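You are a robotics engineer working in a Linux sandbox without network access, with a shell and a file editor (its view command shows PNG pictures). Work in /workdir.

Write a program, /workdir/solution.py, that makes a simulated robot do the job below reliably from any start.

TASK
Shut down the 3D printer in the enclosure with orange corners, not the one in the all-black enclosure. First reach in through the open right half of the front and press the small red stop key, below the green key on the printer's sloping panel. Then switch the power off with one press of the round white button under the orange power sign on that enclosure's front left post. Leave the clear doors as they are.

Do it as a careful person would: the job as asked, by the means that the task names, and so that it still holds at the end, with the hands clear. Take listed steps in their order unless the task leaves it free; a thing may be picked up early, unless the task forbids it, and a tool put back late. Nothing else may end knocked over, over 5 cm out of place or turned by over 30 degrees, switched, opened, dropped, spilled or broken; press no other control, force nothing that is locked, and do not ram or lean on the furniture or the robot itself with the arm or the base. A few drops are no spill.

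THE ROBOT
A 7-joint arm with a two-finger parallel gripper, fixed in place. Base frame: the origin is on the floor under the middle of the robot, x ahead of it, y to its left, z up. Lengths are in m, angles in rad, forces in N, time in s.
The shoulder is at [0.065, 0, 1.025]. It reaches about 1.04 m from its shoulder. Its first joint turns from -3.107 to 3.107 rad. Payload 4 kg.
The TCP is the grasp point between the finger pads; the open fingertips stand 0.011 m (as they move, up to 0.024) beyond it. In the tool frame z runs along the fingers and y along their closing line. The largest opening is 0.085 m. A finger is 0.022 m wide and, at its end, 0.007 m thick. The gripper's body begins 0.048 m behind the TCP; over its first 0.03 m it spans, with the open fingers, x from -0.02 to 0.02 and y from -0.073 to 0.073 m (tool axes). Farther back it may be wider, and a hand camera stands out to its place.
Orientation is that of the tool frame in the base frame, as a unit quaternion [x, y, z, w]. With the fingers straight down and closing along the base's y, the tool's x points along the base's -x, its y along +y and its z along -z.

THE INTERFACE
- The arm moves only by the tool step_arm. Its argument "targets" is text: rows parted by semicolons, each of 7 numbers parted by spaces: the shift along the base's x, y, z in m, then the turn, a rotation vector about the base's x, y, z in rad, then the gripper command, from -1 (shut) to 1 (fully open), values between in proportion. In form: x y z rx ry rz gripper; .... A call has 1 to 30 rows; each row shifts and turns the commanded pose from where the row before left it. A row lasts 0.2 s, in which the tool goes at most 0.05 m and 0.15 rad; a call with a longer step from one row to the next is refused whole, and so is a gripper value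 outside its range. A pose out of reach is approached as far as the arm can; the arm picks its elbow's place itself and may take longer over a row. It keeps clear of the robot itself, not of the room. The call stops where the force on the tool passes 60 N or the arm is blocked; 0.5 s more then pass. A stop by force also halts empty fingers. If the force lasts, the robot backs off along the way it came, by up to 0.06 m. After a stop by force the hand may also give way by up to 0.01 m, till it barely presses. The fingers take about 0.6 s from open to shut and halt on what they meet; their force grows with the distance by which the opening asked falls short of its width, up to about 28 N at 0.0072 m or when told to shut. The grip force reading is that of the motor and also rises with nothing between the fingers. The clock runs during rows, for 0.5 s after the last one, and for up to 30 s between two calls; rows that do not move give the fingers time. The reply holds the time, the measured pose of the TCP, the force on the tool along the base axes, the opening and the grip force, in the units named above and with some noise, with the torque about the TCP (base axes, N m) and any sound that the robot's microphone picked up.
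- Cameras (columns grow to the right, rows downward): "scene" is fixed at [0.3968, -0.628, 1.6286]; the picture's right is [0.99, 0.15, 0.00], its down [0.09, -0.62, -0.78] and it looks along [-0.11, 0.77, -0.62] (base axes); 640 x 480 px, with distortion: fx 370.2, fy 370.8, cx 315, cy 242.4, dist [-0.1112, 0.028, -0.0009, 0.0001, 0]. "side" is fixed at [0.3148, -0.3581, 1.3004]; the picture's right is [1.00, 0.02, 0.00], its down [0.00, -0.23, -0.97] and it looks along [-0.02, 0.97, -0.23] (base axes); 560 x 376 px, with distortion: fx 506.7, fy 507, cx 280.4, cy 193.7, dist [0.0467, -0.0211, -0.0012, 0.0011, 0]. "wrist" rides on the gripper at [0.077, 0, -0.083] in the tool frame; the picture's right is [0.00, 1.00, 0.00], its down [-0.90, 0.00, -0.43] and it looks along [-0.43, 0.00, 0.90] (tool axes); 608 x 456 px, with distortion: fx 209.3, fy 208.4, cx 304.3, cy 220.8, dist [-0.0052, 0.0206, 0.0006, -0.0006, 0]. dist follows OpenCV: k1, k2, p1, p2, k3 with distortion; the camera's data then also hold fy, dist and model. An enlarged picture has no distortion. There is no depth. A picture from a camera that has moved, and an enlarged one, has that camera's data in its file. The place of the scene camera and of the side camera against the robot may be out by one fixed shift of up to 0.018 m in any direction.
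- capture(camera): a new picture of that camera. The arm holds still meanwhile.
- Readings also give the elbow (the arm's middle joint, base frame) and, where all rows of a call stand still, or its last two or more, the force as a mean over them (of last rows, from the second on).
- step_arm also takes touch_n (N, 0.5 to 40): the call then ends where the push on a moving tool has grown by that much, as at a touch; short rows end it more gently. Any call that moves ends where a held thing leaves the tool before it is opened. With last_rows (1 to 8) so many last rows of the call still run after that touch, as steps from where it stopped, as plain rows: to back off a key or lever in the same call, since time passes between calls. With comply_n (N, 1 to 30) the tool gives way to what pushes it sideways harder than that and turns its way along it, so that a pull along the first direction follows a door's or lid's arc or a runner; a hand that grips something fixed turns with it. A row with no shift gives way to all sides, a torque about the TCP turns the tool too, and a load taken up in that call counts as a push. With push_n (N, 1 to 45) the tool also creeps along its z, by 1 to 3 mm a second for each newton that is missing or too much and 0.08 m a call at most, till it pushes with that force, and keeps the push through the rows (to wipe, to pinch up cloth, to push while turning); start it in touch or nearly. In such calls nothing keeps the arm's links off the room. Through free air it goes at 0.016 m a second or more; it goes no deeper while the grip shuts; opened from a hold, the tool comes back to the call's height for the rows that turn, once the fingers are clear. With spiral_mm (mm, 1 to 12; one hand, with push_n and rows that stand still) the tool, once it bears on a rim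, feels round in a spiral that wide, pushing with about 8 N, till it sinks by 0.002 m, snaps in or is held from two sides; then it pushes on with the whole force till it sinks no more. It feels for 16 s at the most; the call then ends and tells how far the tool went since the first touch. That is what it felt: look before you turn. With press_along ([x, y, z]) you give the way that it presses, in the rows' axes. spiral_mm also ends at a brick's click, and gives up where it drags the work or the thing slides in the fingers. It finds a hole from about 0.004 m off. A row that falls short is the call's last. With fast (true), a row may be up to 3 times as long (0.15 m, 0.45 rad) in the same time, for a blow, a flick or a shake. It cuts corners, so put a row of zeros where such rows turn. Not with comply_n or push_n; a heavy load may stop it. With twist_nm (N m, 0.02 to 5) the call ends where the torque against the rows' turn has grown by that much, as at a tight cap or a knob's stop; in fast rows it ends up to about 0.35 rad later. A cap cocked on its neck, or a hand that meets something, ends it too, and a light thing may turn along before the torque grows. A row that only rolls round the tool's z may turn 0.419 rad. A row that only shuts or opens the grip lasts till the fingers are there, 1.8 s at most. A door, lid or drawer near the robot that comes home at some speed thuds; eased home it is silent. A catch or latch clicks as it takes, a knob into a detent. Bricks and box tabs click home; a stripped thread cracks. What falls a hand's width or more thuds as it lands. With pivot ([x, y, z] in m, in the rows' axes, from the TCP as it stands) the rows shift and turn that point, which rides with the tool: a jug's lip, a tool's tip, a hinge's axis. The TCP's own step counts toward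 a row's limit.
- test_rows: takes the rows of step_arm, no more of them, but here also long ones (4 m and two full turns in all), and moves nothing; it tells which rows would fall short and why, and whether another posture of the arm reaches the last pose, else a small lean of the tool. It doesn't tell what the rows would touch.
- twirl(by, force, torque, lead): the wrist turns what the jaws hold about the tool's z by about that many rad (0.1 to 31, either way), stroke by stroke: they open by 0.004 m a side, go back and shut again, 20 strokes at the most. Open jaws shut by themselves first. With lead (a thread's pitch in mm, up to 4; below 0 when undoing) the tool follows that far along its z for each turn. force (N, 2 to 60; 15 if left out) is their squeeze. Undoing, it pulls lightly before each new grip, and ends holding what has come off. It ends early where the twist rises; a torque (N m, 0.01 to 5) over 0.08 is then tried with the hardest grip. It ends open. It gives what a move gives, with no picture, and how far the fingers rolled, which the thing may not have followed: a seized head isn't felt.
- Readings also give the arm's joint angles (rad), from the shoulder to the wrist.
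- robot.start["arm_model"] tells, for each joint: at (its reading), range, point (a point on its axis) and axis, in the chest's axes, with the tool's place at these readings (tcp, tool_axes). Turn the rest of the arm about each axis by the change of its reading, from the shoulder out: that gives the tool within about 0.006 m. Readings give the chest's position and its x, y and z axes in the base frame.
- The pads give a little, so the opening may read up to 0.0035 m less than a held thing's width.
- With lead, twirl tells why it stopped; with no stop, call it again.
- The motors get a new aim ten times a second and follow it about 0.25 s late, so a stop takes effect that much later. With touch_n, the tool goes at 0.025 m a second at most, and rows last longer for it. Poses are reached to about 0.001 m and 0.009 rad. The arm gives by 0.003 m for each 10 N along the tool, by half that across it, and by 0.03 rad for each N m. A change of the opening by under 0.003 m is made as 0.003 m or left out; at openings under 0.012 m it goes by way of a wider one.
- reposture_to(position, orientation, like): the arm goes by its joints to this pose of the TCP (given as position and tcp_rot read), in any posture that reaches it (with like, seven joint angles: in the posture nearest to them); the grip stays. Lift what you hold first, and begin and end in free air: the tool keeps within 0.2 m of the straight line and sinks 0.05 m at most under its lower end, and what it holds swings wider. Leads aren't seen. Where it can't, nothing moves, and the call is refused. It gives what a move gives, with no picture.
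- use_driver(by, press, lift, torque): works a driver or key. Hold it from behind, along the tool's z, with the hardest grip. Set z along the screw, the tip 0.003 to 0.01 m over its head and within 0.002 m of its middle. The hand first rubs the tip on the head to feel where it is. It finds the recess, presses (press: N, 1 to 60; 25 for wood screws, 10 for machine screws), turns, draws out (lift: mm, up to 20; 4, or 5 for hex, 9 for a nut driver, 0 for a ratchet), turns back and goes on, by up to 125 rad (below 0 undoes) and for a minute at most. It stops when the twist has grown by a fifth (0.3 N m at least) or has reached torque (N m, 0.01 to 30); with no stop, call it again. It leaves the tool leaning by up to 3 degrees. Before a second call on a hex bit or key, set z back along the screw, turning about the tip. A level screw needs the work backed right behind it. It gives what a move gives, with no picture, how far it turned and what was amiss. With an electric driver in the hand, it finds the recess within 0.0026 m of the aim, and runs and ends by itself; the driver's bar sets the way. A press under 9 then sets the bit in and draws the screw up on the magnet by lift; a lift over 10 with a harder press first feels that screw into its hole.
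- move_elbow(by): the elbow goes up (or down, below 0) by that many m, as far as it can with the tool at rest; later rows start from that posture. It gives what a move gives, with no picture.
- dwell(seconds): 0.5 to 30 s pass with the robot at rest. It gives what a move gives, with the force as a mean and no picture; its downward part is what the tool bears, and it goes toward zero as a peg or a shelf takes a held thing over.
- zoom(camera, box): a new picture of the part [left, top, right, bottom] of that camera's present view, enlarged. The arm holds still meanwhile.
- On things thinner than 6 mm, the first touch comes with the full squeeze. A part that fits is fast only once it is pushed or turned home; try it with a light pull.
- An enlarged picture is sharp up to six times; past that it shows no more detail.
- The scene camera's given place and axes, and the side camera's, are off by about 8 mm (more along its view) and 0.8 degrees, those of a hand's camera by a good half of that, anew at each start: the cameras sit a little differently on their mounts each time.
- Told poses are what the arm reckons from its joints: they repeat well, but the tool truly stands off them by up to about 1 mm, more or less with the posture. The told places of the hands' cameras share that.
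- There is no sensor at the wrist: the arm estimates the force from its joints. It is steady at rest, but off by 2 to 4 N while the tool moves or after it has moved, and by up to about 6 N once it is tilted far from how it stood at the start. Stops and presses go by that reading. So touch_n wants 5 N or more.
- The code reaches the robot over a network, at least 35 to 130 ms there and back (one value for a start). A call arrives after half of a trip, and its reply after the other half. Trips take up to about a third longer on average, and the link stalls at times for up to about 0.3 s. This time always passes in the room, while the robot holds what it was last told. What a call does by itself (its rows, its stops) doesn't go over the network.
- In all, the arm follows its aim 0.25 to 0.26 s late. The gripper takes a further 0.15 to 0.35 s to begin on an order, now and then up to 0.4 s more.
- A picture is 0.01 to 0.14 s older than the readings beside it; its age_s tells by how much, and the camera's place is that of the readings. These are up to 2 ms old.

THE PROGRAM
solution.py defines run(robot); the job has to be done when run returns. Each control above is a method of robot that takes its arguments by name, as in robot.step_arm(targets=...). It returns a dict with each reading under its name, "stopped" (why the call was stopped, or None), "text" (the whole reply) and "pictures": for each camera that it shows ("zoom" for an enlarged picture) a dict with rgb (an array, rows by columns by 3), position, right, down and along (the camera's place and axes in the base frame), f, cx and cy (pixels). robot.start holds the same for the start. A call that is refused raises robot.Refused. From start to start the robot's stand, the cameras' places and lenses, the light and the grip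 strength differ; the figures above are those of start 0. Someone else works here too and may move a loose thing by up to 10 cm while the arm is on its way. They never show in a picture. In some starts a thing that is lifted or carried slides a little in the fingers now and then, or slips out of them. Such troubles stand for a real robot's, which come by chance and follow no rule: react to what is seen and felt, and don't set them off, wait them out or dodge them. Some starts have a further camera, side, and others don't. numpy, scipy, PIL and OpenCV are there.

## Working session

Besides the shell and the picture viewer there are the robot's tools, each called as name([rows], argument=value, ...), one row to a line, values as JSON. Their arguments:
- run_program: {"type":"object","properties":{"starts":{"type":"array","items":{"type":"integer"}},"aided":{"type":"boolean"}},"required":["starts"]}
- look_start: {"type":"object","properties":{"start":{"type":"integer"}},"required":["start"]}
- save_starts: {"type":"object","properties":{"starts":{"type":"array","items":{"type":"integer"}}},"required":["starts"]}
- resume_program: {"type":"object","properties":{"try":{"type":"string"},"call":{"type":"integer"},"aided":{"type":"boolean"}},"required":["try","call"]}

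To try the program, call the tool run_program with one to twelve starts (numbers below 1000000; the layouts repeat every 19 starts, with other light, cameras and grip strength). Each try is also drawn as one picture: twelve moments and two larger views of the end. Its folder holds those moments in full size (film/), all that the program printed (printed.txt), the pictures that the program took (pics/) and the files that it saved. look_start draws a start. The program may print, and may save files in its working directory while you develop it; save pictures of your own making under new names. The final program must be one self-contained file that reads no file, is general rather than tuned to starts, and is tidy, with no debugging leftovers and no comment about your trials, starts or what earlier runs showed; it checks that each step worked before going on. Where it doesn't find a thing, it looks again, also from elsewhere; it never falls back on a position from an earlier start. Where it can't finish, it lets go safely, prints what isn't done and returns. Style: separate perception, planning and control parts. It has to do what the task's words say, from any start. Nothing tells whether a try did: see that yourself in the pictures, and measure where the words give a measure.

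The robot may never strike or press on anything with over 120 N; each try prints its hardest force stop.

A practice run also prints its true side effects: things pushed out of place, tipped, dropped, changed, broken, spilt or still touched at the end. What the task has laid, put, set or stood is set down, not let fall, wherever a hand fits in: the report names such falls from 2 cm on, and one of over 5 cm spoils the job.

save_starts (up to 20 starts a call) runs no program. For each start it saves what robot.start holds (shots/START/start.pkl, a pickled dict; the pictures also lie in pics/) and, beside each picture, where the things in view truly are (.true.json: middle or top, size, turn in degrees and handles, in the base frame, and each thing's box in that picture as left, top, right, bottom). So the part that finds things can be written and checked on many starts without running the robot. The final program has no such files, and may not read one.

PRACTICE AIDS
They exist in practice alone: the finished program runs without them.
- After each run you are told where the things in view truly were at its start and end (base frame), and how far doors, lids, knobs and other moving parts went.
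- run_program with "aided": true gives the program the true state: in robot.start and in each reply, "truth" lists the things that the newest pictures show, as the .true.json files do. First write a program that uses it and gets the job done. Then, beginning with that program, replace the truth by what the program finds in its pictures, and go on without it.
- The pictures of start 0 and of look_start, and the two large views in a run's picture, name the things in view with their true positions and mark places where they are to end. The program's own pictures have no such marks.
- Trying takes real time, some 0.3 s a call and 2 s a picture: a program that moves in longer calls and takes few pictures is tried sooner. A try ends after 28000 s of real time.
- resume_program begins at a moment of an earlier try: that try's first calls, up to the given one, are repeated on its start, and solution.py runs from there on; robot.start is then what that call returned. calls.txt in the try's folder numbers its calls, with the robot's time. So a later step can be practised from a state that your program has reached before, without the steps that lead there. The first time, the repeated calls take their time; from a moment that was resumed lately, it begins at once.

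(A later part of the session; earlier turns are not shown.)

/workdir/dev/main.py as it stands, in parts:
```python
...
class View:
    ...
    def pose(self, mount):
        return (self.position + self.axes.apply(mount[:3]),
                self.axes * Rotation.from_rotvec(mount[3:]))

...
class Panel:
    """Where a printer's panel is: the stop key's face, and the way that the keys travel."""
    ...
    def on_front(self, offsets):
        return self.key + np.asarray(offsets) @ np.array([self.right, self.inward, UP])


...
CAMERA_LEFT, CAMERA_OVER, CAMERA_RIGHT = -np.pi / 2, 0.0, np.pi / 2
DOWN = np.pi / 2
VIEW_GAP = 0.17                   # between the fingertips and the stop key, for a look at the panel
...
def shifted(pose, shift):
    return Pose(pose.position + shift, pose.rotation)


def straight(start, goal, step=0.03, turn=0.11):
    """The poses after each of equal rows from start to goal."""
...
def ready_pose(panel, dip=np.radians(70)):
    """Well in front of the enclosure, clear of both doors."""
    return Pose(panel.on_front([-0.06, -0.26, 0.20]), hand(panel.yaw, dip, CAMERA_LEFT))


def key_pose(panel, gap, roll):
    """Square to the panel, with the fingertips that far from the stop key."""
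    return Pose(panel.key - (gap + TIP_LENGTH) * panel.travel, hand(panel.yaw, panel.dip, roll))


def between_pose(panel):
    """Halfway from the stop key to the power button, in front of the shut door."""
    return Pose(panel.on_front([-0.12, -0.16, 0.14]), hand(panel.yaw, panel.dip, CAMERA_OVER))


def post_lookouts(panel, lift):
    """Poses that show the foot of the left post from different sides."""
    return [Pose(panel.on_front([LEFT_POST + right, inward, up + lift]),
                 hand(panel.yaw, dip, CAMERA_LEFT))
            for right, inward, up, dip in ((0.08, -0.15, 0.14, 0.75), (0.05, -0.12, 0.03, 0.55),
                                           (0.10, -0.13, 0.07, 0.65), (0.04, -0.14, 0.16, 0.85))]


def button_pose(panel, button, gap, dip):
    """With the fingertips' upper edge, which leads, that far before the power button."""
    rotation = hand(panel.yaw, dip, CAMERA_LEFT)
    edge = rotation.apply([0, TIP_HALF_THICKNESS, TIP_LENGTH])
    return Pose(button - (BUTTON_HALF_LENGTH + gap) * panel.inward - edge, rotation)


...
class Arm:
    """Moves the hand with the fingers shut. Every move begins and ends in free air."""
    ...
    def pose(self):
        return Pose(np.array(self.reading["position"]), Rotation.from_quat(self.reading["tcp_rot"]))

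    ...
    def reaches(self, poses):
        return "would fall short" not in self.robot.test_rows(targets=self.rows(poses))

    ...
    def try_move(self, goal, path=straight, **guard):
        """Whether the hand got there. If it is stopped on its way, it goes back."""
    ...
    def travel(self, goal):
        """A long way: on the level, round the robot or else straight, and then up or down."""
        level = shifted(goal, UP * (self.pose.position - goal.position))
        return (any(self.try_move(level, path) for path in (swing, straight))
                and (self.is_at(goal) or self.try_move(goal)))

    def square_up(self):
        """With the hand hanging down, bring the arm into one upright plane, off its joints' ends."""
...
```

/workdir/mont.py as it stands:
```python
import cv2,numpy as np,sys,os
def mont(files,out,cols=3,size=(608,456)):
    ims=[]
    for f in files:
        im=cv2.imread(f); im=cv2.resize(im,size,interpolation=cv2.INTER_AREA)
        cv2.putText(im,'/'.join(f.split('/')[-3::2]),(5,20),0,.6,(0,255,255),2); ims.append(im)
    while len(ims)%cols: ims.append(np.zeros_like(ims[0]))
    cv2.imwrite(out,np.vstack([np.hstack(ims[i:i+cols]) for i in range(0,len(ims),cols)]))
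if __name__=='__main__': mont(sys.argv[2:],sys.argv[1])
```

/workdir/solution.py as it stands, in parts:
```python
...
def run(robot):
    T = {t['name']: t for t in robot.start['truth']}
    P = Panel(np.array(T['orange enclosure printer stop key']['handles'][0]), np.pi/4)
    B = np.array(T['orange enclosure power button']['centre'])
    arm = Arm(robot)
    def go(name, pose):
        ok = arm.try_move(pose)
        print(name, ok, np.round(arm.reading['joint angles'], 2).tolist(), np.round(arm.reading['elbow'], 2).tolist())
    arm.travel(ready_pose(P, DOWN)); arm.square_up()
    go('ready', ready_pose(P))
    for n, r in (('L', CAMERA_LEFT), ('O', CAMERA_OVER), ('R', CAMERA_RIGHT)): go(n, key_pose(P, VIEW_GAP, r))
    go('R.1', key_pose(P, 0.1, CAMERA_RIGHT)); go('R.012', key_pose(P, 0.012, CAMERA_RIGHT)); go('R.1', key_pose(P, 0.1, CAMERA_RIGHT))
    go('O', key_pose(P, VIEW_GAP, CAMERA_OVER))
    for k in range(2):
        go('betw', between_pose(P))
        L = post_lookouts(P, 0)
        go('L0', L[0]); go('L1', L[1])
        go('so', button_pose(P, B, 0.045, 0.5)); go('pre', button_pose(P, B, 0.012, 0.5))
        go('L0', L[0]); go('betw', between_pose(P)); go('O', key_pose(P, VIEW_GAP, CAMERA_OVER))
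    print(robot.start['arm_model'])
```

run_program(starts=[5], aided=true)

```text
start 5: the program ran to its end; ended at 52 s after 46 calls; force stops 0; side effects: none; picture: runs/013_start5/film.png
truly, at the start (base frame, m): orange enclosure printer stop key middle [0.501, 0.377, 0.958], slid to -0.0 (shut 0.0, open 0.002); orange enclosure power button middle [0.256, 0.578, 0.979], slid to -0.0 (shut 0.0, open 0.003); orange enclosure left door middle [0.357, 0.483, 1.146], turned to 0.0 degrees (shut 0.0, open 130.0); orange enclosure right door middle [0.568, 0.143, 1.146], turned to 121.0 degrees (shut 0.0, open 130.0); orange enclosure printer dial middle [0.419, 0.467, 0.969], turned to -50.0 degrees (shut -50.0, open 50.0); orange enclosure printer start key middle [0.512, 0.388, 0.974], slid to -0.0 (shut 0.0, open 0.002); orange enclosure light key middle [0.612, 0.327, 1.347], slid to -0.0 (shut 0.0, open 0.002); orange nozzle drawer middle [0.444, 0.522, 0.84], slid to 0.0 (shut 0.0, open 0.16); orange tool drawer middle [0.57, 0.396, 0.84], slid to 0.0 (shut 0.0, open 0.16); blue cable clamp middle [0.616, 0.569, 1.005], turned -37.0 degrees; orange enclosure print head middle [0.697, 0.516, 1.062], slid to 0.078 (shut -0.11, open 0.11); unfinished blue print middle [0.684, 0.497, 0.998], turned -40.0 degrees; filament feed tube middle [0.738, 0.471, 1.242]
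truly, at the end (base frame, m): orange enclosure printer stop key middle [0.501, 0.377, 0.958], slid to -0.0 (shut 0.0, open 0.002); orange enclosure power button middle [0.256, 0.578, 0.979], slid to -0.0 (shut 0.0, open 0.003); orange enclosure printer start key middle [0.512, 0.388, 0.974], slid to -0.0 (shut 0.0, open 0.002); orange enclosure left door middle [0.357, 0.483, 1.146], turned to 0.0 degrees (shut 0.0, open 130.0); orange enclosure right door middle [0.568, 0.143, 1.146], turned to 121.0 degrees (shut 0.0, open 130.0); orange enclosure printer dial middle [0.419, 0.467, 0.969], turned to -50.0 degrees (shut -50.0, open 50.0); orange tool drawer middle [0.57, 0.396, 0.84], slid to 0.0 (shut 0.0, open 0.16); orange enclosure light key middle [0.612, 0.327, 1.347], slid to -0.0 (shut 0.0, open 0.002); blue filament offcut middle [0.71, 0.339, 0.931], turned -61.0 degrees; orange nozzle drawer middle [0.444, 0.522, 0.84], slid to 0.0 (shut 0.0, open 0.16); unfinished blue print middle [0.684, 0.497, 0.998], turned -40.0 degrees; blue cable clamp middle [0.616, 0.569, 1.005], turned -37.0 degrees; orange enclosure print head middle [0.697, 0.516, 1.062], slid to 0.078 (shut -0.11, open 0.11); filament feed tube middle [0.738, 0.471, 1.242]; orange enclosure printer gantry middle [0.598, 0.663, 1.04], slid to -0.0 (shut -0.006, open 0.19); textured steel sheet middle [0.674, 0.602, 0.995], turned -45.0 degrees
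truly, parts that move: orange enclosure printer stop key slides from 0 (shut) to 2 (open) mm: -0 at the start, -0 to -0 on the way, -0 at the end; orange enclosure power button slides from 0 (shut) to 3 (open) mm: -0 at the start, -0 to -0 on the way, -0 at the end; orange enclosure left door turns from 0 (shut) to 130 (open) degrees: 0 at the start, 0 to 0 on the way, 0 at the end; orange enclosure right door turns from 0 (shut) to 130 (open) degrees: 121 at the start, 121 to 121 on the way, 121 at the end; orange enclosure printer dial turns from -50 (shut) to 50 (open) degrees: -50 at the start, -50 to -50 on the way, -50 at the end; orange enclosure printer start key slides from 0 (shut) to 2 (open) mm: -0 at the start, -0 to -0 on the way, -0 at the end; orange enclosure light key slides from 0 (shut) to 2 (open) mm: -0 at the start, -0 to -0 on the way, -0 at the end; orange nozzle drawer slides from 0 (shut) to 160 (open) mm: 0 at the start, 0 to 0 on the way, 0 at the end
0.08, 1.43]
L True [0.97, -0.18, 0.34, 2.19, -0.22, 0.32, 1.92] [0.02, -0.06, 1.44]
O True [0.55, -0.17, -0.02, 2.19, -0.47, 0.34, 0.59] [0.0, -0.04, 1.44]
R True [0.2, -0.17, -0.31, 2.18, -0.67, 0.39, -0.78] [-0.01, -0.02, 1.44]
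R.1 True [0.27, 0.04, -0.35, 2.19, -0.86, 0.15, -0.59] [0.08, -0.0, 1.44]
R.012 True [0.13, 0.36, -0.65, 2.11, -0.93, -0.15, -0.47] [0.2, 0.01, 1.42]
R.1 True [0.24, 0.04, -0.38, 2.18, -0.82, 0.15, -0.63] [0.08, -0.0, 1.44]
O True [0.44, -0.16, -0.11, 2.19, -0.56, 0.35, 0.68] [-0.0, -0.03, 1.44]
betw True [0.12, -0.29, -0.75, 2.17, -0.23, 0.37, 0.03] [-0.06, -0.02, 1.43]
L0 True [-0.15, -0.17, -1.47, 2.01, 0.54, 0.5, 0.59] [-0.02, 0.0, 1.44]
L1 False [-0.15, -0.17, -1.47, 2.01, 0.54, 0.5, 0.59] [-0.02, 0.0, 1.44]
so False [-0.15, -0.17, -1.47, 2.01, 0.54, 0.5, 0.59] [-0.02, 0.0, 1.44]
pre False [-0.15, -0.17, -1.47, 2.01, 0.54, 0.5, 0.59] [-0.02, 0.0, 1.44]
L0 True [-0.15, -0.17, -1.46, 2.01, 0.54, 0.5, 0.59] [-0.02, 0.0, 1.44]
betw True [0.12, -0.28, -0.76, 2.16, -0.2, 0.38, -0.01] [-0.06, -0.02, 1.43]
O True [0.5, -0.16, -0.05, 2.18, -0.53, 0.36, 0.66] [0.0, -0.04, 1.44]
betw True [0.15, -0.28, -0.75, 2.17, -0.16, 0.37, -0.05] [-0.06, -0.02, 1.43]
L0 True [-0.14, -0.14, -1.49, 2.01, 0.61, 0.52, 0.52] [-0.01, -0.0, 1.44]
L1 False [-0.14, -0.14, -1.49, 2.01, 0.61, 0.52, 0.52] [-0.01, -0.0, 1.44]
so False [-0.14, -0.14, -1.49, 2.01, 0.61, 0.52, 0.52] [-0.01, -0.0, 1.44]
pre False [-0.14, -0.14, -1.49, 2.01, 0.61, 0.52, 0.52] [-0.01, -0.0, 1.44]
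L0 True [-0.15, -0.15, -1.5, 2.01, 0.61, 0.52, 0.52] [-0.01, -0.0, 1.44]
betw True [0.17, -0.28, -0.73, 2.17, -0.16, 0.36, -0.05] [-0.06, -0.03, 1.43]
O True [0.56, -0.16, -0.01, 2.19, -0.5, 0.35, 0.62] [0.0, -0.04, 1.44]
{'at': [0.82554, 0.21694, 0.01571, 1.19398, -0.00367, 1.73049, 2.33159], 'range': [[-3.05433, 3.05433], [-2.19911, 2.19911], [-3.05433, 3.05433], [0.03491, 2.53073], [-3.05433, 3.05433], [-2.04204, 2.04204], [-3.05433, 3.05433]], 'point': [[0.06, 0.0, -0.1284], [0.0639, -0.0036, 0.0], [0.0993, 0.0253, 0.2054], [0.1254, 0.063, 0.4109], [0.2626, 0.2165, 0.444], [0.3345, 0.2924, 0.4609], [0.3344, 0.2926, 0.2934]], 'axis': [[0.0, 0.0, 1.0], [-0.7349, 0.6782, 0.0], [-0.146, -0.1582, -0.9766], [-0.7244, 0.6894, -0.0034], [-0.6802, -0.7155, -0.1591], [-0.7248, 0.689, 0.0003], [0.0001, -0.0003, 1.0]], 'slides': [False, False, False, False, False, False, False], 'tcp': [0.3344, 0.2926, 0.1514], 'tool_axes': [[-1.0, -0.0008, 0.0001], [-0.0008, 1.0, 0.0003], [-0.0001, 0.0003, -1.0]]}
```

View /workdir/runs/012_start5/film.png

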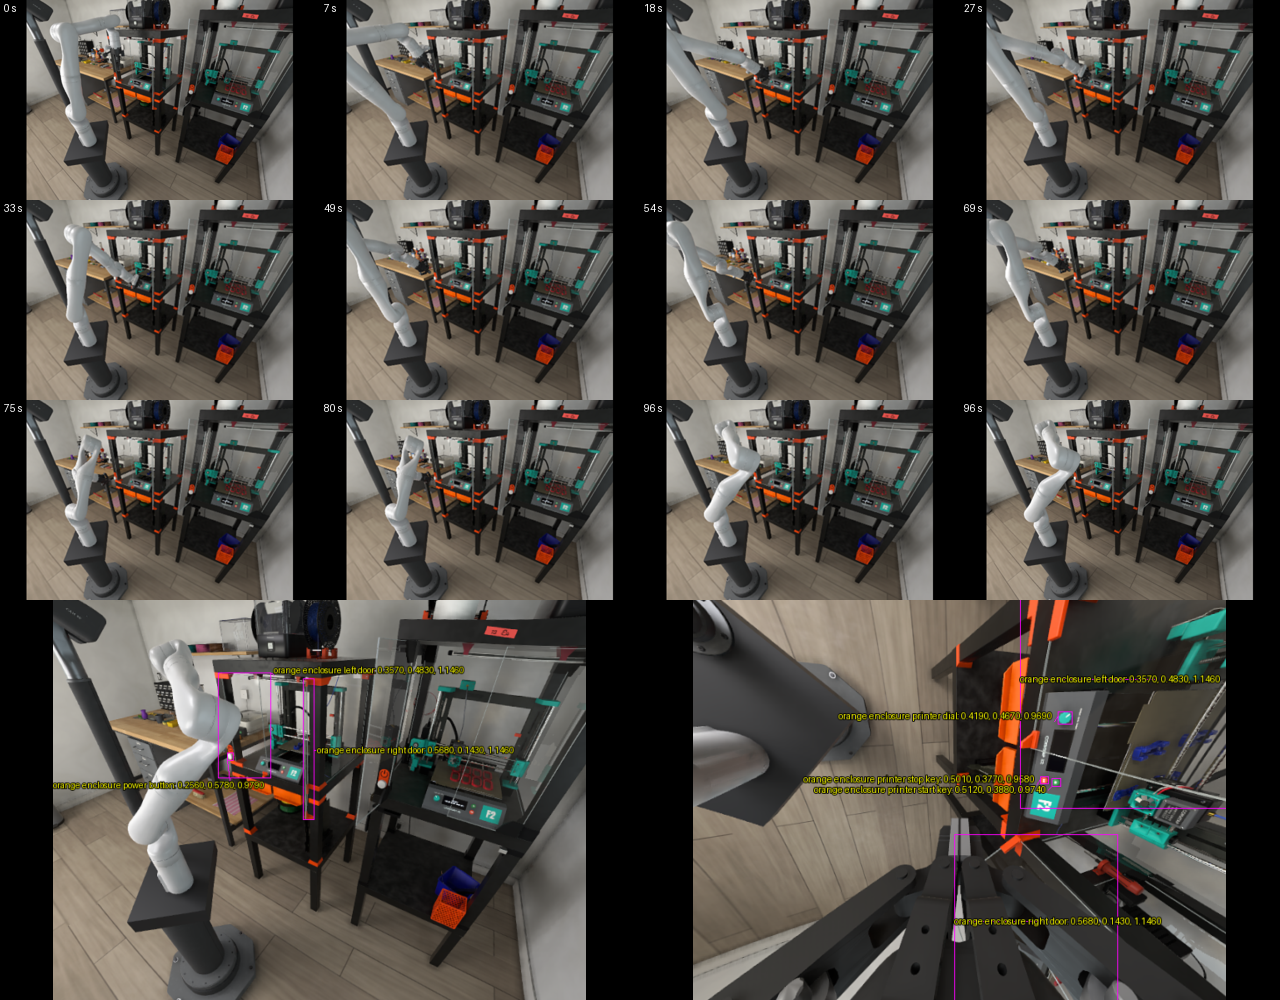

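```bash
cd /workdir; python3 mont.py /tmp/m.png shots/{5,0,1,4,7,8,9,12,14}/pics/000_scene.png; ls shots/5/pics
```

```text
000_scene.json
000_scene.png
000_scene.true.json
000_side.json
000_side.png
000_side.true.json
000_wrist.json
000_wrist.png
000_wrist.true.json
```

View /tmp/m.png

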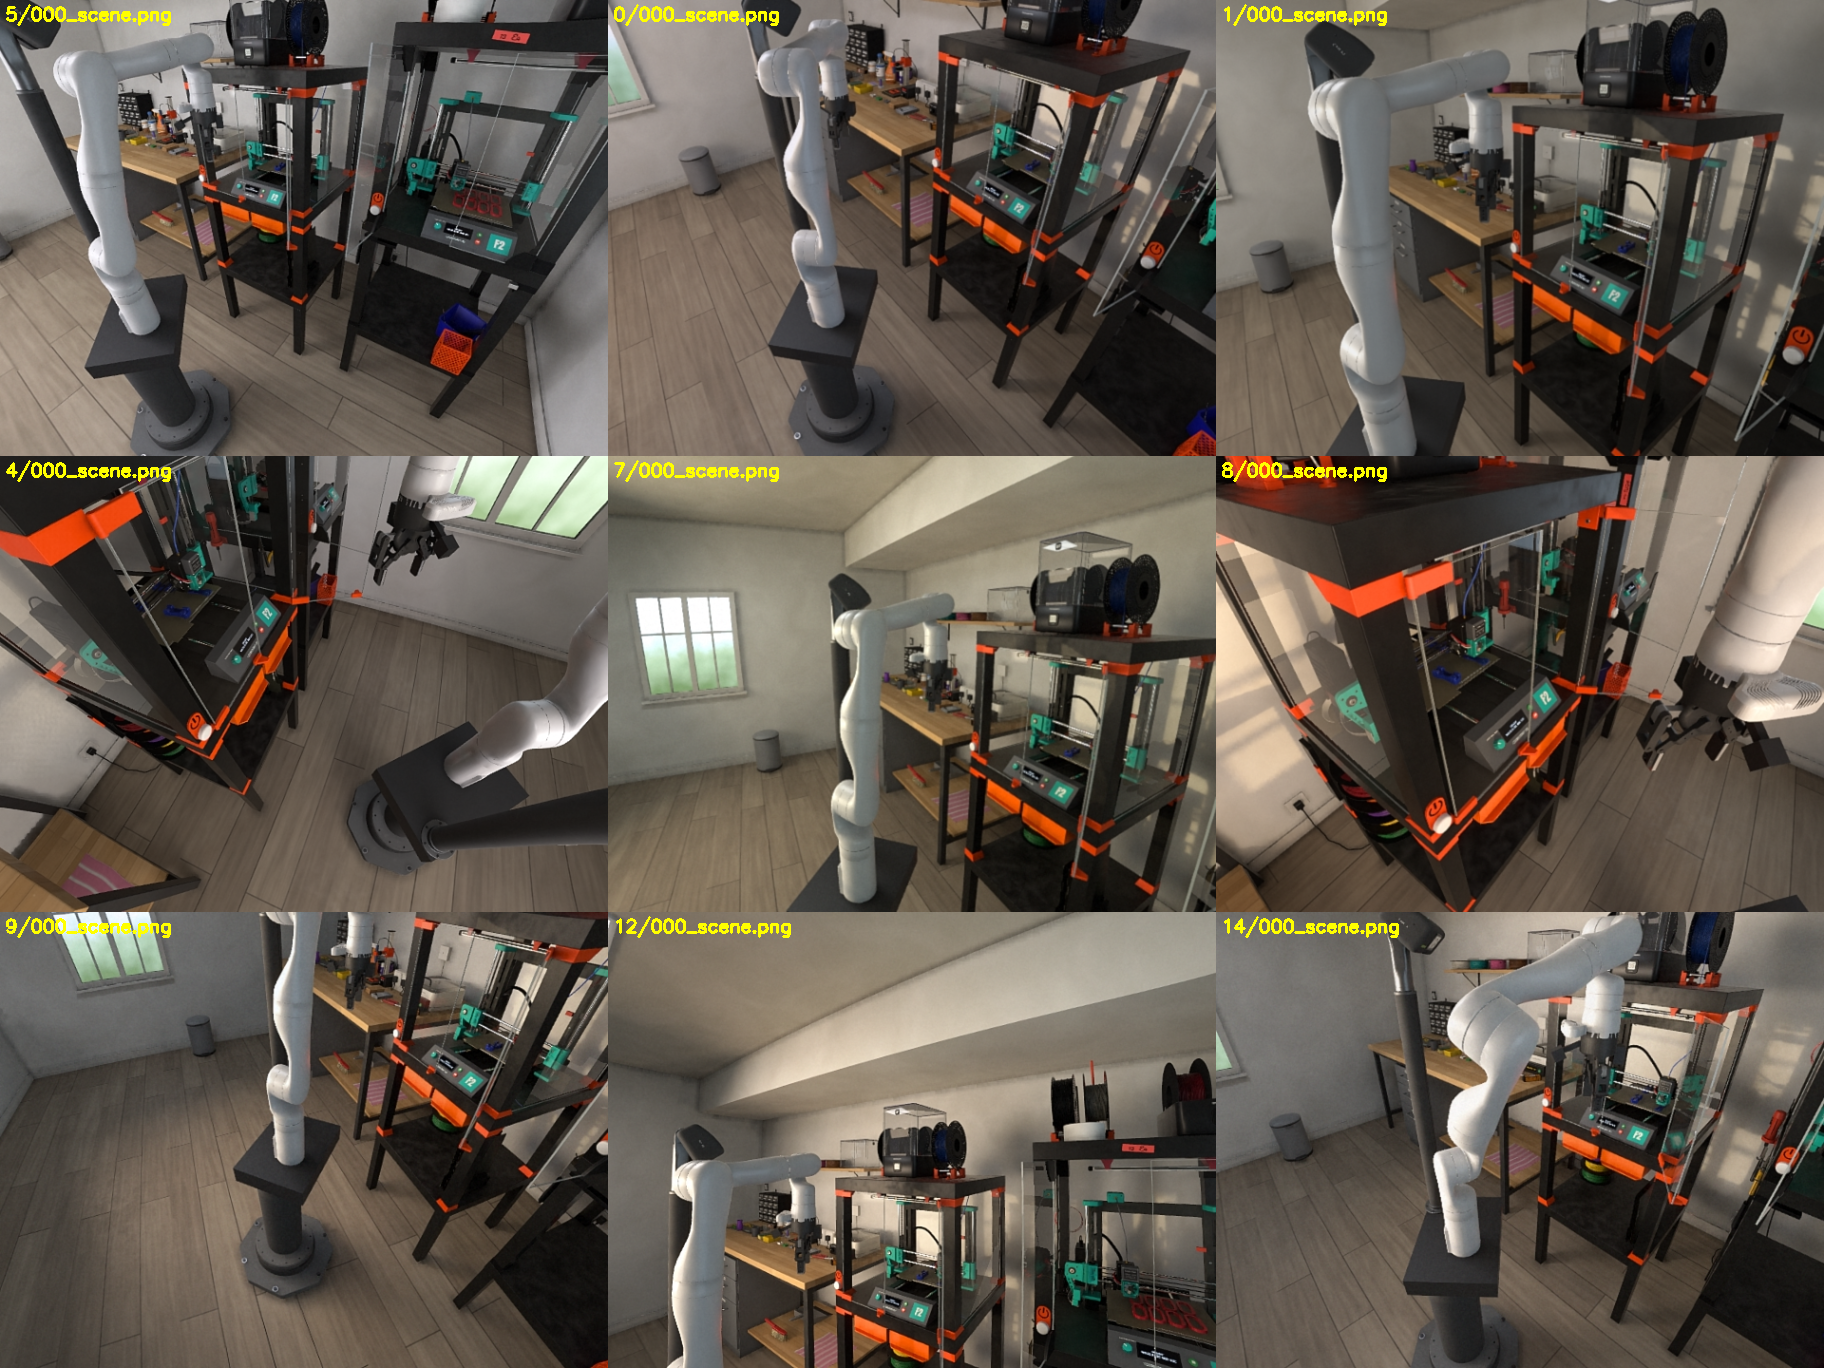

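```bash
cd /workdir; cat > dev/exp6.py <<'EOF'

def run(robot):
    T = {t['name']: t for t in robot.start['truth']}
    P = Panel(np.array(T['orange enclosure printer stop key']['handles'][0]), np.pi/4)
    B = np.array(T['orange enclosure power button']['centre'])
    arm = Arm(robot)
    def show(name, ok=True):
        print(name, '' if ok else 'FAIL', ' '.join('%.1f' % j for j in arm.reading['joint angles']), '|', ' '.join('%.2f' % j for j in arm.reading['elbow'][:2]))
    def go(name, pose, quiet=False):
        ok = arm.try_move(pose)
        if not quiet or not ok: show(name, ok)
    arm.travel(ready_pose(P, DOWN)); show('arr')
    j = arm.reading['joint angles']
    x, y, _ = arm.pose.position - robot.start["arm_model"]["point"][0]
    like = [float(np.arctan2(y, x)) - 1.2, 0.4, -1.2, j[3], 0.35, j[5], j[6]]
    t = arm.reading['clock']
    arm.reading = robot.reposture_to(position=arm.reading["position"], orientation=arm.reading["tcp_rot"], like=like); show('rep %.1f' % (arm.reading['clock'] - t))
    go('ready', ready_pose(P), 1)
    for n, r in (('L', CAMERA_LEFT), ('O', CAMERA_OVER), ('R', CAMERA_RIGHT)): go(n, key_pose(P, VIEW_GAP, r), n == 'O')
    go('R.1', key_pose(P, 0.1, CAMERA_RIGHT), 1); go('R.012', key_pose(P, 0.012, CAMERA_RIGHT)); go('R.1', key_pose(P, 0.1, CAMERA_RIGHT), 1)
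    go('O', key_pose(P, VIEW_GAP, CAMERA_OVER), 1)
    go('betw', between_pose(P), 1)
    L = post_lookouts(P, 0)
    go('L0', L[0]); go('L1', L[1])
    go('so', button_pose(P, B, 0.045, 0.5), 1)
    print('slack', [int(arm.reaches(straight(arm.pose, shifted(arm.pose, -d * P.right), 0.01))) for d in (0.02, 0.04, 0.06, 0.08, 0.12)])
    go('pre', button_pose(P, B, 0.012, 0.5))
    go('L0', L[0], 1); go('betw', between_pose(P), 1); go('O', key_pose(P, VIEW_GAP, CAMERA_OVER))
EOF
cat dev/main.py dev/exp6.py > solution.py
```

```text
(no output)
```

run_program(starts=[5,0,14,18], aided=true)

```text
start 5: the program ran to its end; ended at 45 s after 39 calls; force stops 0; side effects: none; picture: runs/014_start5/film.png
truly, at the start (base frame, m): orange enclosure printer stop key middle [0.501, 0.377, 0.958], slid to -0.0 (shut 0.0, open 0.002); orange enclosure power button middle [0.256, 0.578, 0.979], slid to -0.0 (shut 0.0, open 0.003); orange enclosure left door middle [0.357, 0.483, 1.146], turned to 0.0 degrees (shut 0.0, open 130.0); orange enclosure right door middle [0.568, 0.143, 1.146], turned to 121.0 degrees (shut 0.0, open 130.0); orange enclosure printer dial middle [0.419, 0.467, 0.969], turned to -50.0 degrees (shut -50.0, open 50.0); orange enclosure printer start key middle [0.512, 0.388, 0.974], slid to -0.0 (shut 0.0, open 0.002); orange enclosure light key middle [0.612, 0.327, 1.347], slid to -0.0 (shut 0.0, open 0.002); orange nozzle drawer middle [0.444, 0.522, 0.84], slid to 0.0 (shut 0.0, open 0.16); orange tool drawer middle [0.57, 0.396, 0.84], slid to 0.0 (shut 0.0, open 0.16); blue cable clamp middle [0.616, 0.569, 1.005], turned -37.0 degrees; orange enclosure print head middle [0.697, 0.516, 1.062], slid to 0.078 (shut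 -0.11, open 0.11); unfinished blue print middle [0.684, 0.497, 0.998], turned -40.0 degrees; filament feed tube middle [0.738, 0.471, 1.242]
truly, at the end (base frame, m): orange enclosure printer stop key middle [0.501, 0.377, 0.958], slid to -0.0 (shut 0.0, open 0.002); orange enclosure power button middle [0.256, 0.578, 0.979], slid to -0.0 (shut 0.0, open 0.003); orange enclosure printer start key middle [0.512, 0.388, 0.974], slid to -0.0 (shut 0.0, open 0.002); orange enclosure left door middle [0.357, 0.483, 1.146], turned to 0.0 degrees (shut 0.0, open 130.0); orange enclosure right door middle [0.568, 0.143, 1.146], turned to 121.0 degrees (shut 0.0, open 130.0); orange enclosure printer dial middle [0.419, 0.467, 0.969], turned to -50.0 degrees (shut -50.0, open 50.0); orange tool drawer middle [0.57, 0.396, 0.84], slid to 0.0 (shut 0.0, open 0.16); orange enclosure light key middle [0.612, 0.327, 1.347], slid to -0.0 (shut 0.0, open 0.002); blue filament offcut middle [0.71, 0.339, 0.931], turned -61.0 degrees; orange nozzle drawer middle [0.444, 0.522, 0.84], slid to 0.0 (shut 0.0, open 0.16); unfinished blue print middle [0.684, 0.497, 0.998], turned -40.0 degrees; blue cable clamp middle [0.616, 0.569, 1.005], turned -37.0 degrees; orange enclosure print head middle [0.697, 0.516, 1.062], slid to 0.078 (shut -0.11, open 0.11); filament feed tube middle [0.738, 0.471, 1.242]; orange enclosure printer gantry middle [0.598, 0.663, 1.04], slid to -0.0 (shut -0.006, open 0.19); textured steel sheet middle [0.674, 0.602, 0.995], turned -45.0 degrees
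truly, parts that move: orange enclosure printer stop key slides from 0 (shut) to 2 (open) mm: -0 at the start, -0 to -0 on the way, -0 at the end; orange enclosure power button slides from 0 (shut) to 3 (open) mm: -0 at the start, -0 to -0 on the way, -0 at the end; orange enclosure left door turns from 0 (shut) to 130 (open) degrees: 0 at the start, 0 to 0 on the way, 0 at the end; orange enclosure right door turns from 0 (shut) to 130 (open) degrees: 121 at the start, 121 to 121 on the way, 121 at the end; orange enclosure printer dial turns from -50 (shut) to 50 (open) degrees: -50 at the start, -50 to -50 on the way, -50 at the end; orange enclosure printer start key slides from 0 (shut) to 2 (open) mm: -0 at the start, -0 to -0 on the way, -0 at the end; orange enclosure light key slides from 0 (shut) to 2 (open) mm: -0 at the start, -0 to -0 on the way, -0 at the end; orange nozzle drawer slides from 0 (shut) to 160 (open) mm: 0 at the start, 0 to 0 on the way, 0 at the end
arr  0.9 0.0 0.0 1.5 0.0 1.6 1.5 | 0.07 0.00
rep 4.3  -0.3 0.1 -1.3 1.5 0.1 1.7 1.4 | 0.10 -0.03
L  -0.1 -0.2 -0.5 2.2 -0.8 0.4 2.5 | -0.02 0.00
R  -0.6 -0.3 -0.9 2.2 -1.1 0.6 -0.4 | -0.04 0.06
R.012  0.3 0.3 -0.4 2.1 -0.2 -0.1 -1.2 | 0.18 0.04
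L0  -1.1 0.0 -2.6 2.0 0.9 0.6 0.3 | 0.04 -0.01
L1 FAIL -1.1 0.0 -2.6 2.0 0.9 0.6 0.3 | 0.04 -0.01
so FAIL -1.1 0.0 -2.6 2.0 0.9 0.6 0.3 | 0.04 -0.01
slack [1, 1, 0, 0, 0]
pre FAIL -1.1 0.0 -2.6 2.0 0.9 0.6 0.3 | 0.04 -0.01
O  -1.2 0.4 -2.1 2.2 0.8 0.4 -0.6 | 0.09 -0.14

start 0: the program ran to its end; ended at 53 s after 42 calls; force stops 0; side effects: none; picture: runs/014_start0/film.png
truly, at the start (base frame, m): orange enclosure printer stop key middle [0.572, 0.377, 0.958], slid to -0.0 (shut 0.0, open 0.002); orange enclosure power button middle [0.327, 0.578, 0.979], slid to -0.0 (shut 0.0, open 0.003); orange enclosure left door middle [0.428, 0.483, 1.146], turned to 0.0 degrees (shut 0.0, open 130.0)
truly, at the end (base frame, m): orange enclosure printer stop key middle [0.572, 0.377, 0.958], slid to -0.0 (shut 0.0, open 0.002); orange enclosure power button middle [0.327, 0.578, 0.979], slid to -0.0 (shut 0.0, open 0.003); orange enclosure printer start key middle [0.583, 0.388, 0.974], slid to -0.0 (shut 0.0, open 0.002); orange enclosure left door middle [0.428, 0.483, 1.146], turned to 0.0 degrees (shut 0.0, open 130.0); orange enclosure right door middle [0.639, 0.142, 1.146], turned to 121.0 degrees (shut 0.0, open 130.0); orange enclosure printer dial middle [0.49, 0.467, 0.969], turned to -50.0 degrees (shut -50.0, open 50.0); orange tool drawer middle [0.641, 0.396, 0.84], slid to 0.0 (shut 0.0, open 0.16); blue filament offcut middle [0.781, 0.338, 0.931], turned -61.0 degrees; orange nozzle drawer middle [0.515, 0.522, 0.84], slid to 0.0 (shut 0.0, open 0.16); unfinished blue print middle [0.755, 0.496, 0.998], turned -40.0 degrees; blue cable clamp middle [0.687, 0.569, 1.005], turned -37.0 degrees; orange enclosure print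 head middle [0.768, 0.516, 1.062], slid to 0.078 (shut -0.11, open 0.11); filament feed tube middle [0.809, 0.471, 1.242]; orange enclosure printer gantry middle [0.669, 0.663, 1.04], slid to -0.0 (shut -0.006, open 0.19); textured steel sheet middle [0.745, 0.602, 0.995], turned -45.0 degrees; orange enclosure print bed middle [0.75, 0.607, 0.989], slid to -0.0 (shut -0.15, open 0.05)
truly, parts that move: orange enclosure printer stop key slides from 0 (shut) to 2 (open) mm: -0 at the start, -0 to -0 on the way, -0 at the end; orange enclosure power button slides from 0 (shut) to 3 (open) mm: -0 at the start, -0 to -0 on the way, -0 at the end; orange enclosure left door turns from 0 (shut) to 130 (open) degrees: 0 at the start, 0 to 0 on the way, 0 at the end; orange enclosure right door turns from 0 (shut) to 130 (open) degrees: 121 at the start, 121 to 121 on the way, 121 at the end; orange enclosure printer dial turns from -50 (shut) to 50 (open) degrees: -50 at the start, -50 to -50 on the way, -50 at the end; orange enclosure printer start key slides from 0 (shut) to 2 (open) mm: -0 at the start, -0 to -0 on the way, -0 at the end; orange tool drawer slides from 0 (shut) to 160 (open) mm: 0 at the start, 0 to 0 on the way, 0 at the end; orange nozzle drawer slides from 0 (shut) to 160 (open) mm: 0 at the start, 0 to 0 on the way, 0 at the end
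arr  1.3 0.2 0.8 1.4 -0.1 1.7 1.8 | 0.08 0.07
rep 5.8  -0.1 0.3 -1.2 1.3 0.3 1.7 1.4 | 0.18 -0.03
L  -0.5 0.0 -0.9 2.0 -0.7 0.4 2.5 | 0.06 -0.01
R  -0.3 0.0 -0.7 2.0 -0.7 0.4 -0.7 | 0.06 -0.01
R.012  0.2 0.4 -0.4 1.9 -0.3 -0.0 -1.0 | 0.23 0.03
L0  -1.3 -0.0 -2.5 2.0 0.7 0.5 0.6 | 0.04 0.01
L1  -1.6 -0.3 -2.9 2.3 2.4 0.5 -1.2 | 0.05 0.14
slack [1, 0, 0, 0, 0]
pre  -1.6 -0.5 -2.9 2.1 2.3 0.6 -1.2 | 0.04 0.20
O  -0.9 0.2 -1.5 2.0 0.0 0.3 0.3 | 0.10 -0.07

start 14: the program ran to its end; ended at 57 s after 42 calls; force stops 0; side effects: none; picture: runs/014_start14/film.png
truly, at the start (base frame, m): orange enclosure printer stop key middle [0.572, 0.306, 0.958], slid to -0.0 (shut 0.0, open 0.002); orange enclosure power button middle [0.327, 0.507, 0.979], slid to -0.0 (shut 0.0, open 0.003); orange enclosure right door middle [0.639, 0.072, 1.146], turned to 121.0 degrees (shut 0.0, open 130.0); orange enclosure left door middle [0.427, 0.412, 1.146], turned to 0.0 degrees (shut 0.0, open 130.0); orange enclosure printer start key middle [0.583, 0.317, 0.974], slid to -0.0 (shut 0.0, open 0.002)
truly, at the end (base frame, m): orange enclosure printer stop key middle [0.572, 0.306, 0.958], slid to -0.0 (shut 0.0, open 0.002); orange enclosure power button middle [0.327, 0.507, 0.979], slid to -0.0 (shut 0.0, open 0.003); orange enclosure printer start key middle [0.583, 0.317, 0.974], slid to -0.0 (shut 0.0, open 0.002); orange enclosure left door middle [0.427, 0.412, 1.146], turned to 0.0 degrees (shut 0.0, open 130.0); orange enclosure right door middle [0.639, 0.072, 1.146], turned to 121.0 degrees (shut 0.0, open 130.0); orange enclosure printer dial middle [0.49, 0.397, 0.969], turned to -50.0 degrees (shut -50.0, open 50.0); orange tool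 drawer middle [0.641, 0.325, 0.84], slid to 0.0 (shut 0.0, open 0.16); blue filament offcut middle [0.781, 0.268, 0.931], turned -61.0 degrees; orange nozzle drawer middle [0.515, 0.451, 0.84], slid to 0.0 (shut 0.0, open 0.16); unfinished blue print middle [0.755, 0.426, 0.998], turned -40.0 degrees; blue cable clamp middle [0.686, 0.499, 1.005], turned -37.0 degrees; orange enclosure print head middle [0.767, 0.446, 1.062], slid to 0.078 (shut -0.11, open 0.11); filament feed tube middle [0.809, 0.4, 1.242]; orange enclosure printer gantry middle [0.669, 0.593, 1.04], slid to -0.0 (shut -0.006, open 0.19); textured steel sheet middle [0.744, 0.531, 0.995], turned -45.0 degrees; orange enclosure print bed middle [0.75, 0.537, 0.989], slid to -0.0 (shut -0.15, open 0.05)
truly, parts that move: orange enclosure printer stop key slides from 0 (shut) to 2 (open) mm: -0 at the start, -0 to -0 on the way, -0 at the end; orange enclosure power button slides from 0 (shut) to 3 (open) mm: -0 at the start, -0 to -0 on the way, -0 at the end; orange enclosure right door turns from 0 (shut) to 130 (open) degrees: 121 at the start, 121 to 121 on the way, 121 at the end; orange enclosure left door turns from 0 (shut) to 130 (open) degrees: 0 at the start, 0 to 0 on the way, 0 at the end; orange enclosure printer start key slides from 0 (shut) to 2 (open) mm: -0 at the start, -0 to -0 on the way, -0 at the end; orange enclosure printer dial turns from -50 (shut) to 50 (open) degrees: -50 at the start, -50 to -50 on the way, -50 at the end; orange tool drawer slides from 0 (shut) to 160 (open) mm: 0 at the start, 0 to 0 on the way, 0 at the end; orange nozzle drawer slides from 0 (shut) to 160 (open) mm: 0 at the start, 0 to 0 on the way, 0 at the end
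arr  2.3 -0.2 1.5 1.5 0.2 1.7 1.6 | 0.11 -0.04
rep 8.0  -0.6 0.2 -1.3 1.4 0.2 1.7 1.6 | 0.12 -0.05
L  -0.5 -0.1 -0.6 2.1 -0.9 0.6 2.9 | 0.04 0.01
R  -0.6 -0.1 -0.7 2.1 -1.0 0.6 -0.3 | 0.03 0.01
R.012  -0.2 0.4 -0.7 2.0 -0.9 0.0 -0.3 | 0.23 -0.04
L0  -0.1 -0.3 -1.0 2.1 -0.5 0.4 1.8 | -0.08 0.01
L1  0.8 0.3 -0.7 2.5 2.2 0.8 -1.0 | 0.15 0.08
slack [1, 1, 1, 1, 1]
pre  0.9 0.5 -0.7 2.3 2.2 1.0 -1.0 | 0.18 0.14
O  1.4 -0.2 1.1 2.1 -0.4 0.4 0.8 | 0.06 -0.08

start 18: the program ran to its end; ended at 54 s after 42 calls; force stops 0; side effects: none; picture: runs/014_start18/film.png
truly, at the start (base frame, m): orange enclosure printer stop key middle [0.537, 0.342, 0.958], slid to -0.0 (shut 0.0, open 0.002); orange enclosure power button middle [0.292, 0.542, 0.979], slid to -0.0 (shut 0.0, open 0.003); orange enclosure right door middle [0.604, 0.107, 1.146], turned to 121.0 degrees (shut 0.0, open 130.0); orange enclosure light key middle [0.648, 0.292, 1.347], slid to -0.0 (shut 0.0, open 0.002); orange enclosure left door middle [0.392, 0.448, 1.146], turned to 0.0 degrees (shut 0.0, open 130.0); black enclosure left door middle [0.816, -0.048, 1.23], turned to 99.0 degrees (shut 0.0, open 130.0)
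truly, at the end (base frame, m): orange enclosure printer stop key middle [0.537, 0.342, 0.958], slid to -0.0 (shut 0.0, open 0.002); orange enclosure power button middle [0.292, 0.542, 0.979], slid to -0.0 (shut 0.0, open 0.003); orange enclosure printer start key middle [0.547, 0.352, 0.974], slid to -0.0 (shut 0.0, open 0.002); orange enclosure left door middle [0.392, 0.448, 1.146], turned to 0.0 degrees (shut 0.0, open 130.0); orange enclosure right door middle [0.604, 0.107, 1.146], turned to 121.0 degrees (shut 0.0, open 130.0); orange enclosure printer dial middle [0.454, 0.432, 0.969], turned to -50.0 degrees (shut -50.0, open 50.0); orange tool drawer middle [0.606, 0.361, 0.84], slid to 0.0 (shut 0.0, open 0.16); orange enclosure light key middle [0.648, 0.292, 1.347], slid to -0.0 (shut 0.0, open 0.002); blue filament offcut middle [0.746, 0.303, 0.931], turned -61.0 degrees; orange nozzle drawer middle [0.479, 0.487, 0.84], slid to 0.0 (shut 0.0, open 0.16); unfinished blue print middle [0.72, 0.461, 0.998], turned -40.0 degrees; blue cable clamp middle [0.651, 0.534, 1.005], turned -37.0 degrees; orange enclosure print head middle [0.732, 0.481, 1.062], slid to 0.078 (shut -0.11, open 0.11); filament feed tube middle [0.773, 0.435, 1.242]; orange enclosure printer gantry middle [0.633, 0.628, 1.04], slid to -0.0 (shut -0.006, open 0.19); textured steel sheet middle [0.709, 0.567, 0.995], turned -45.0 degrees
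truly, parts that move: orange enclosure printer stop key slides from 0 (shut) to 2 (open) mm: -0 at the start, -0 to -0 on the way, -0 at the end; orange enclosure power button slides from 0 (shut) to 3 (open) mm: -0 at the start, -0 to -0 on the way, -0 at the end; orange enclosure right door turns from 0 (shut) to 130 (open) degrees: 121 at the start, 121 to 121 on the way, 121 at the end; orange enclosure light key slides from 0 (shut) to 2 (open) mm: -0 at the start, -0 to -0 on the way, -0 at the end; orange enclosure left door turns from 0 (shut) to 130 (open) degrees: 0 at the start, 0 to 0 on the way, 0 at the end; black enclosure left door turns from 0 (shut) to 130 (open) degrees: 99 at the start, 99 to 99 on the way, 99 at the end; orange enclosure printer dial turns from -50 (shut) to 50 (open) degrees: -50 at the start, -50 to -50 on the way, -50 at the end; orange enclosure printer start key slides from 0 (shut) to 2 (open) mm: -0 at the start, -0 to -0 on the way, -0 at the end
arr  2.2 -0.1 1.4 1.5 0.1 1.7 1.5 | 0.10 -0.04
rep 7.7  -0.5 0.1 -1.3 1.5 0.1 1.6 1.5 | 0.10 -0.03
L  -0.1 -0.1 -0.4 2.1 -0.9 0.5 2.7 | 0.01 0.00
R  -0.5 -0.1 -0.7 2.1 -1.0 0.6 -0.3 | -0.00 0.02
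R.012  -0.0 0.4 -0.7 2.1 -0.7 -0.1 -0.5 | 0.22 -0.01
L0  -0.1 -0.3 -1.1 2.1 0.0 0.4 1.2 | -0.06 0.00
L1  0.8 0.4 -0.9 2.4 2.0 1.0 -0.9 | 0.18 0.11
slack [1, 1, 1, 1, 1]
pre  0.9 0.6 -0.8 2.2 2.0 1.1 -0.8 | 0.20 0.18
O  0.9 -0.1 0.5 2.2 -0.6 0.4 0.8 | 0.03 -0.05
```

```bash
cd /workdir; cat > dev/kin.py <<'EOF'
import pickle, numpy as np, sys
sys.path.insert(0,'/workdir/dev')
from main import *
M=pickle.load(open('/workdir/shots/5/start.pkl','rb'))['arm_model']
C=np.array([0,0,1.0247])
def fk(q):
    pts=np.array(M['point']+[M['tcp']],float); R=Rotation.from_matrix(np.array(M['tool_axes']).T)
    for i in range(6,-1,-1):
        r=Rotation.from_rotvec(np.array(M['axis'][i])*(q[i]-M['at'][i])); o=np.array(M['point'][i])
        pts[i:]=r.apply(pts[i:]-o)+o; R=r*R
    return pts+C,R
def ik(pose,like):
    def res(q):
        p,R=fk(q); return np.r_[100*(p[-1]-pose.position),30*(R*pose.rotation.inv()).as_rotvec(),0.1*(q-like)]
    return least_squares(res,like).x
def mast(q):
    p,_=fk(q); seg=np.vstack([np.linspace(p[3],p[5],20),np.linspace(p[5],p[7],20)])
    return np.hypot(seg[:,0]+.07,seg[:,1]-.185).min()
if __name__=='__main__':
  np.set_printoptions(precision=2,suppress=True,linewidth=150)
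  for key in ([.501,.377],[.572,.377],[.572,.306],[.537,.342]):
    P=Panel(np.array(key+[.958]),np.pi/4); B=P.on_front([-.315,-.031,.021])
    L=post_lookouts(P,0); print(key)
    b=np.arctan2(L[0].position[1],L[0].position[0])
    like=np.array([b-.5,.35,-.9,2.0,1.5,.8,-.4])
    q=ik(L[0],like); print(' L0',q,fk(q)[0][3],'mast %.3f'%mast(q))
    for n,g in (('L1',L[1]),('so',button_pose(P,B,.045,.5)),('pr',button_pose(P,B,-.01,.5))):
        q2=ik(g,q if n=='L1' else q2); print(' ',n,q2,fk(q2)[0][3],'mast %.3f'%mast(q2))
    for q0 in ([-1.1,0,-2.6,2,.9,.6,.3],[-.1,-.3,-1,2.1,-.5,.4,1.8],[-.15,-.17,-1.47,2,.54,.5,.59],[2,-.2,.7,2,1,.5,.2],[1.3,-.1,0,2,1,.5,.2]):
        q0=ik(L[0],np.array(q0)); tips=np.array([fk(q0+(q-q0)*t)[0][-1] for t in np.linspace(0,1,21)])-L[0].position
        print('   from',q0,'mast %.3f dev %.3f in %.3f'%(mast(q0),np.linalg.norm(tips,axis=1).max(),(tips@P.inward).max()))
EOF
python3 dev/kin.py
```

```text
[0.501, 0.377]
 L0 [ 0.57  0.01 -0.95  2.01  0.92  0.67  0.22] [ 0.06 -0.01  1.45] mast 0.138
  L1 [ 0.94  0.5  -0.9   2.27  1.89  1.13 -0.83] [0.18 0.15 1.4 ] mast 0.156
  so [ 1.1   0.61 -0.85  2.16  1.9   1.26 -0.84] [0.17 0.21 1.37] mast 0.167
  pr [ 1.03  0.66 -0.81  2.04  1.97  1.17 -0.74] [0.2  0.21 1.36] mast 0.215
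   from [-1.12  0.01 -2.58  2.02  0.9   0.62  0.29] mast 0.131 dev 0.004 in 0.000
   from [-0.33 -0.52 -1.27  2.01 -0.55  0.51  1.62] mast 0.034 dev 0.040 in 0.000
   from [-0.18 -0.17 -1.49  2.01  0.54  0.49  0.59] mast 0.105 dev 0.011 in 0.000
   from [ 2.12 -0.04  0.58  2.05  0.94  0.69  0.2 ] mast 0.141 dev 0.004 in 0.001
   from [ 1.41 -0.01 -0.11  2.03  0.91  0.67  0.22] mast 0.138 dev 0.001 in 0.000
[0.572, 0.377]
 L0 [-0.01  0.33 -1.59  1.98  1.26  0.85  0.14] [ 0.19 -0.01  1.42] mast 0.224
  L1 [ 0.52  0.74 -1.28  2.25  2.05  1.3  -0.61] [0.31 0.13 1.34] mast 0.213
  so [ 0.72  0.82 -1.2   2.16  2.08  1.41 -0.65] [0.29 0.19 1.32] mast 0.213
  pr [ 0.67  0.86 -1.17  2.02  2.13  1.31 -0.53] [0.31 0.19 1.3 ] mast 0.268
   from [-1.29 -0.03 -2.48  1.99  0.7   0.44  0.63] mast 0.165 dev 0.041 in 0.000
   from [-0.58 -0.38 -1.42  1.98 -0.56  0.43  1.77] mast 0.071 dev 0.072 in 0.000
   from [-0.64 -0.13 -1.74  1.98  0.39  0.39  0.89] mast 0.142 dev 0.024 in 0.000
   from [ 2.   -0.01  0.72  2.03  0.81  0.5   0.48] mast 0.180 dev 0.061 in 0.000
   from [1.29 0.01 0.01 2.01 0.8  0.5  0.48] mast 0.180 dev 0.050 in 0.000
[0.572, 0.306]
 L0 [ 0.86 -0.16 -0.27  2.15  0.57  0.42  0.77] [ 0.02 -0.05  1.44] mast 0.183
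  L1 [ 0.67  0.33 -0.79  2.46  2.19  0.87 -0.98] [0.17 0.08 1.42] mast 0.188
  so [ 0.88  0.46 -0.78  2.38  2.1   1.07 -0.97] [0.18 0.14 1.4 ] mast 0.171
  pr [ 0.82  0.52 -0.73  2.25  2.17  0.98 -0.89] [0.2  0.14 1.39] mast 0.224
   from [-1.18  0.18 -2.42  2.14  0.93  0.53  0.48] mast 0.200 dev 0.063 in 0.000
   from [-0.15 -0.33 -0.97  2.14 -0.47  0.4   1.8 ] mast 0.123 dev 0.016 in 0.000
   from [ 0.29 -0.2  -0.72  2.14  0.18  0.36  1.16] mast 0.162 dev 0.003 in 0.000
   from [ 2.02 -0.23  0.67  2.17  1.01  0.63  0.36] mast 0.207 dev 0.011 in 0.000
   from [ 1.37 -0.16  0.16  2.16  0.77  0.49  0.58] mast 0.195 dev 0.001 in 0.000
[0.537, 0.342]
 L0 [ 0.7  -0.1  -0.61  2.09  0.73  0.51  0.5 ] [ 0.03 -0.03  1.44] mast 0.155
  L1 [ 0.84  0.4  -0.82  2.37  2.01  0.99 -0.9 ] [0.17 0.11 1.41] mast 0.166
  so [ 1.01  0.53 -0.79  2.27  1.98  1.15 -0.91] [0.18 0.17 1.39] mast 0.163
  pr [ 0.94  0.57 -0.75  2.15  2.05  1.06 -0.82] [0.2  0.18 1.38] mast 0.216
   from [-1.16  0.09 -2.51  2.09  0.92  0.57  0.37] mast 0.164 dev 0.035 in 0.000
   from [-0.26 -0.42 -1.15  2.08 -0.5   0.45  1.7 ] mast 0.079 dev 0.025 in 0.000
   from [ 0.1  -0.18 -1.07  2.08  0.4   0.42  0.82] mast 0.134 dev 0.004 in 0.000
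   from [ 2.07 -0.14  0.61  2.12  0.98  0.66  0.26] mast 0.173 dev 0.010 in 0.000
   from [ 1.36 -0.09 -0.02  2.11  0.85  0.57  0.38] mast 0.164 dev 0.002 in 0.000
```

```bash
cd /workdir; python3 - <<'EOF'
s=open('dev/exp6.py').read()
a=s.index("    arm.travel("); b=s.index("    go('ready'")
s=s[:a]+"    arm.travel(ready_pose(P, DOWN)); arm.square_up()\n"+s[b:]
s=s.replace("go(n, key_pose(P, VIEW_GAP, r), n == 'O')","go(n, key_pose(P, VIEW_GAP, r), n != 'L')").replace("CAMERA_RIGHT)); go('R.1'","CAMERA_RIGHT), 1); go('R.1'")
s=s.replace("    go('L0', L[0]); go('L1', L[1])\n","""    go('L0', L[0])
    x, y, _ = arm.pose.position - robot.start["arm_model"]["point"][0]
    like = [float(np.arctan2(y, x)) - 0.8, 0.5, -1.2, 2.0, 1.5, 1.0, -0.3]
    arm.reading = robot.reposture_to(position=arm.reading["position"], orientation=arm.reading["tcp_rot"], like=like); show('rep')
    go('L1', L[1])
""")
open('dev/exp6.py','w').write(s)
EOF
cat dev/main.py dev/exp6.py > solution.py
```

```text
(no output)
```

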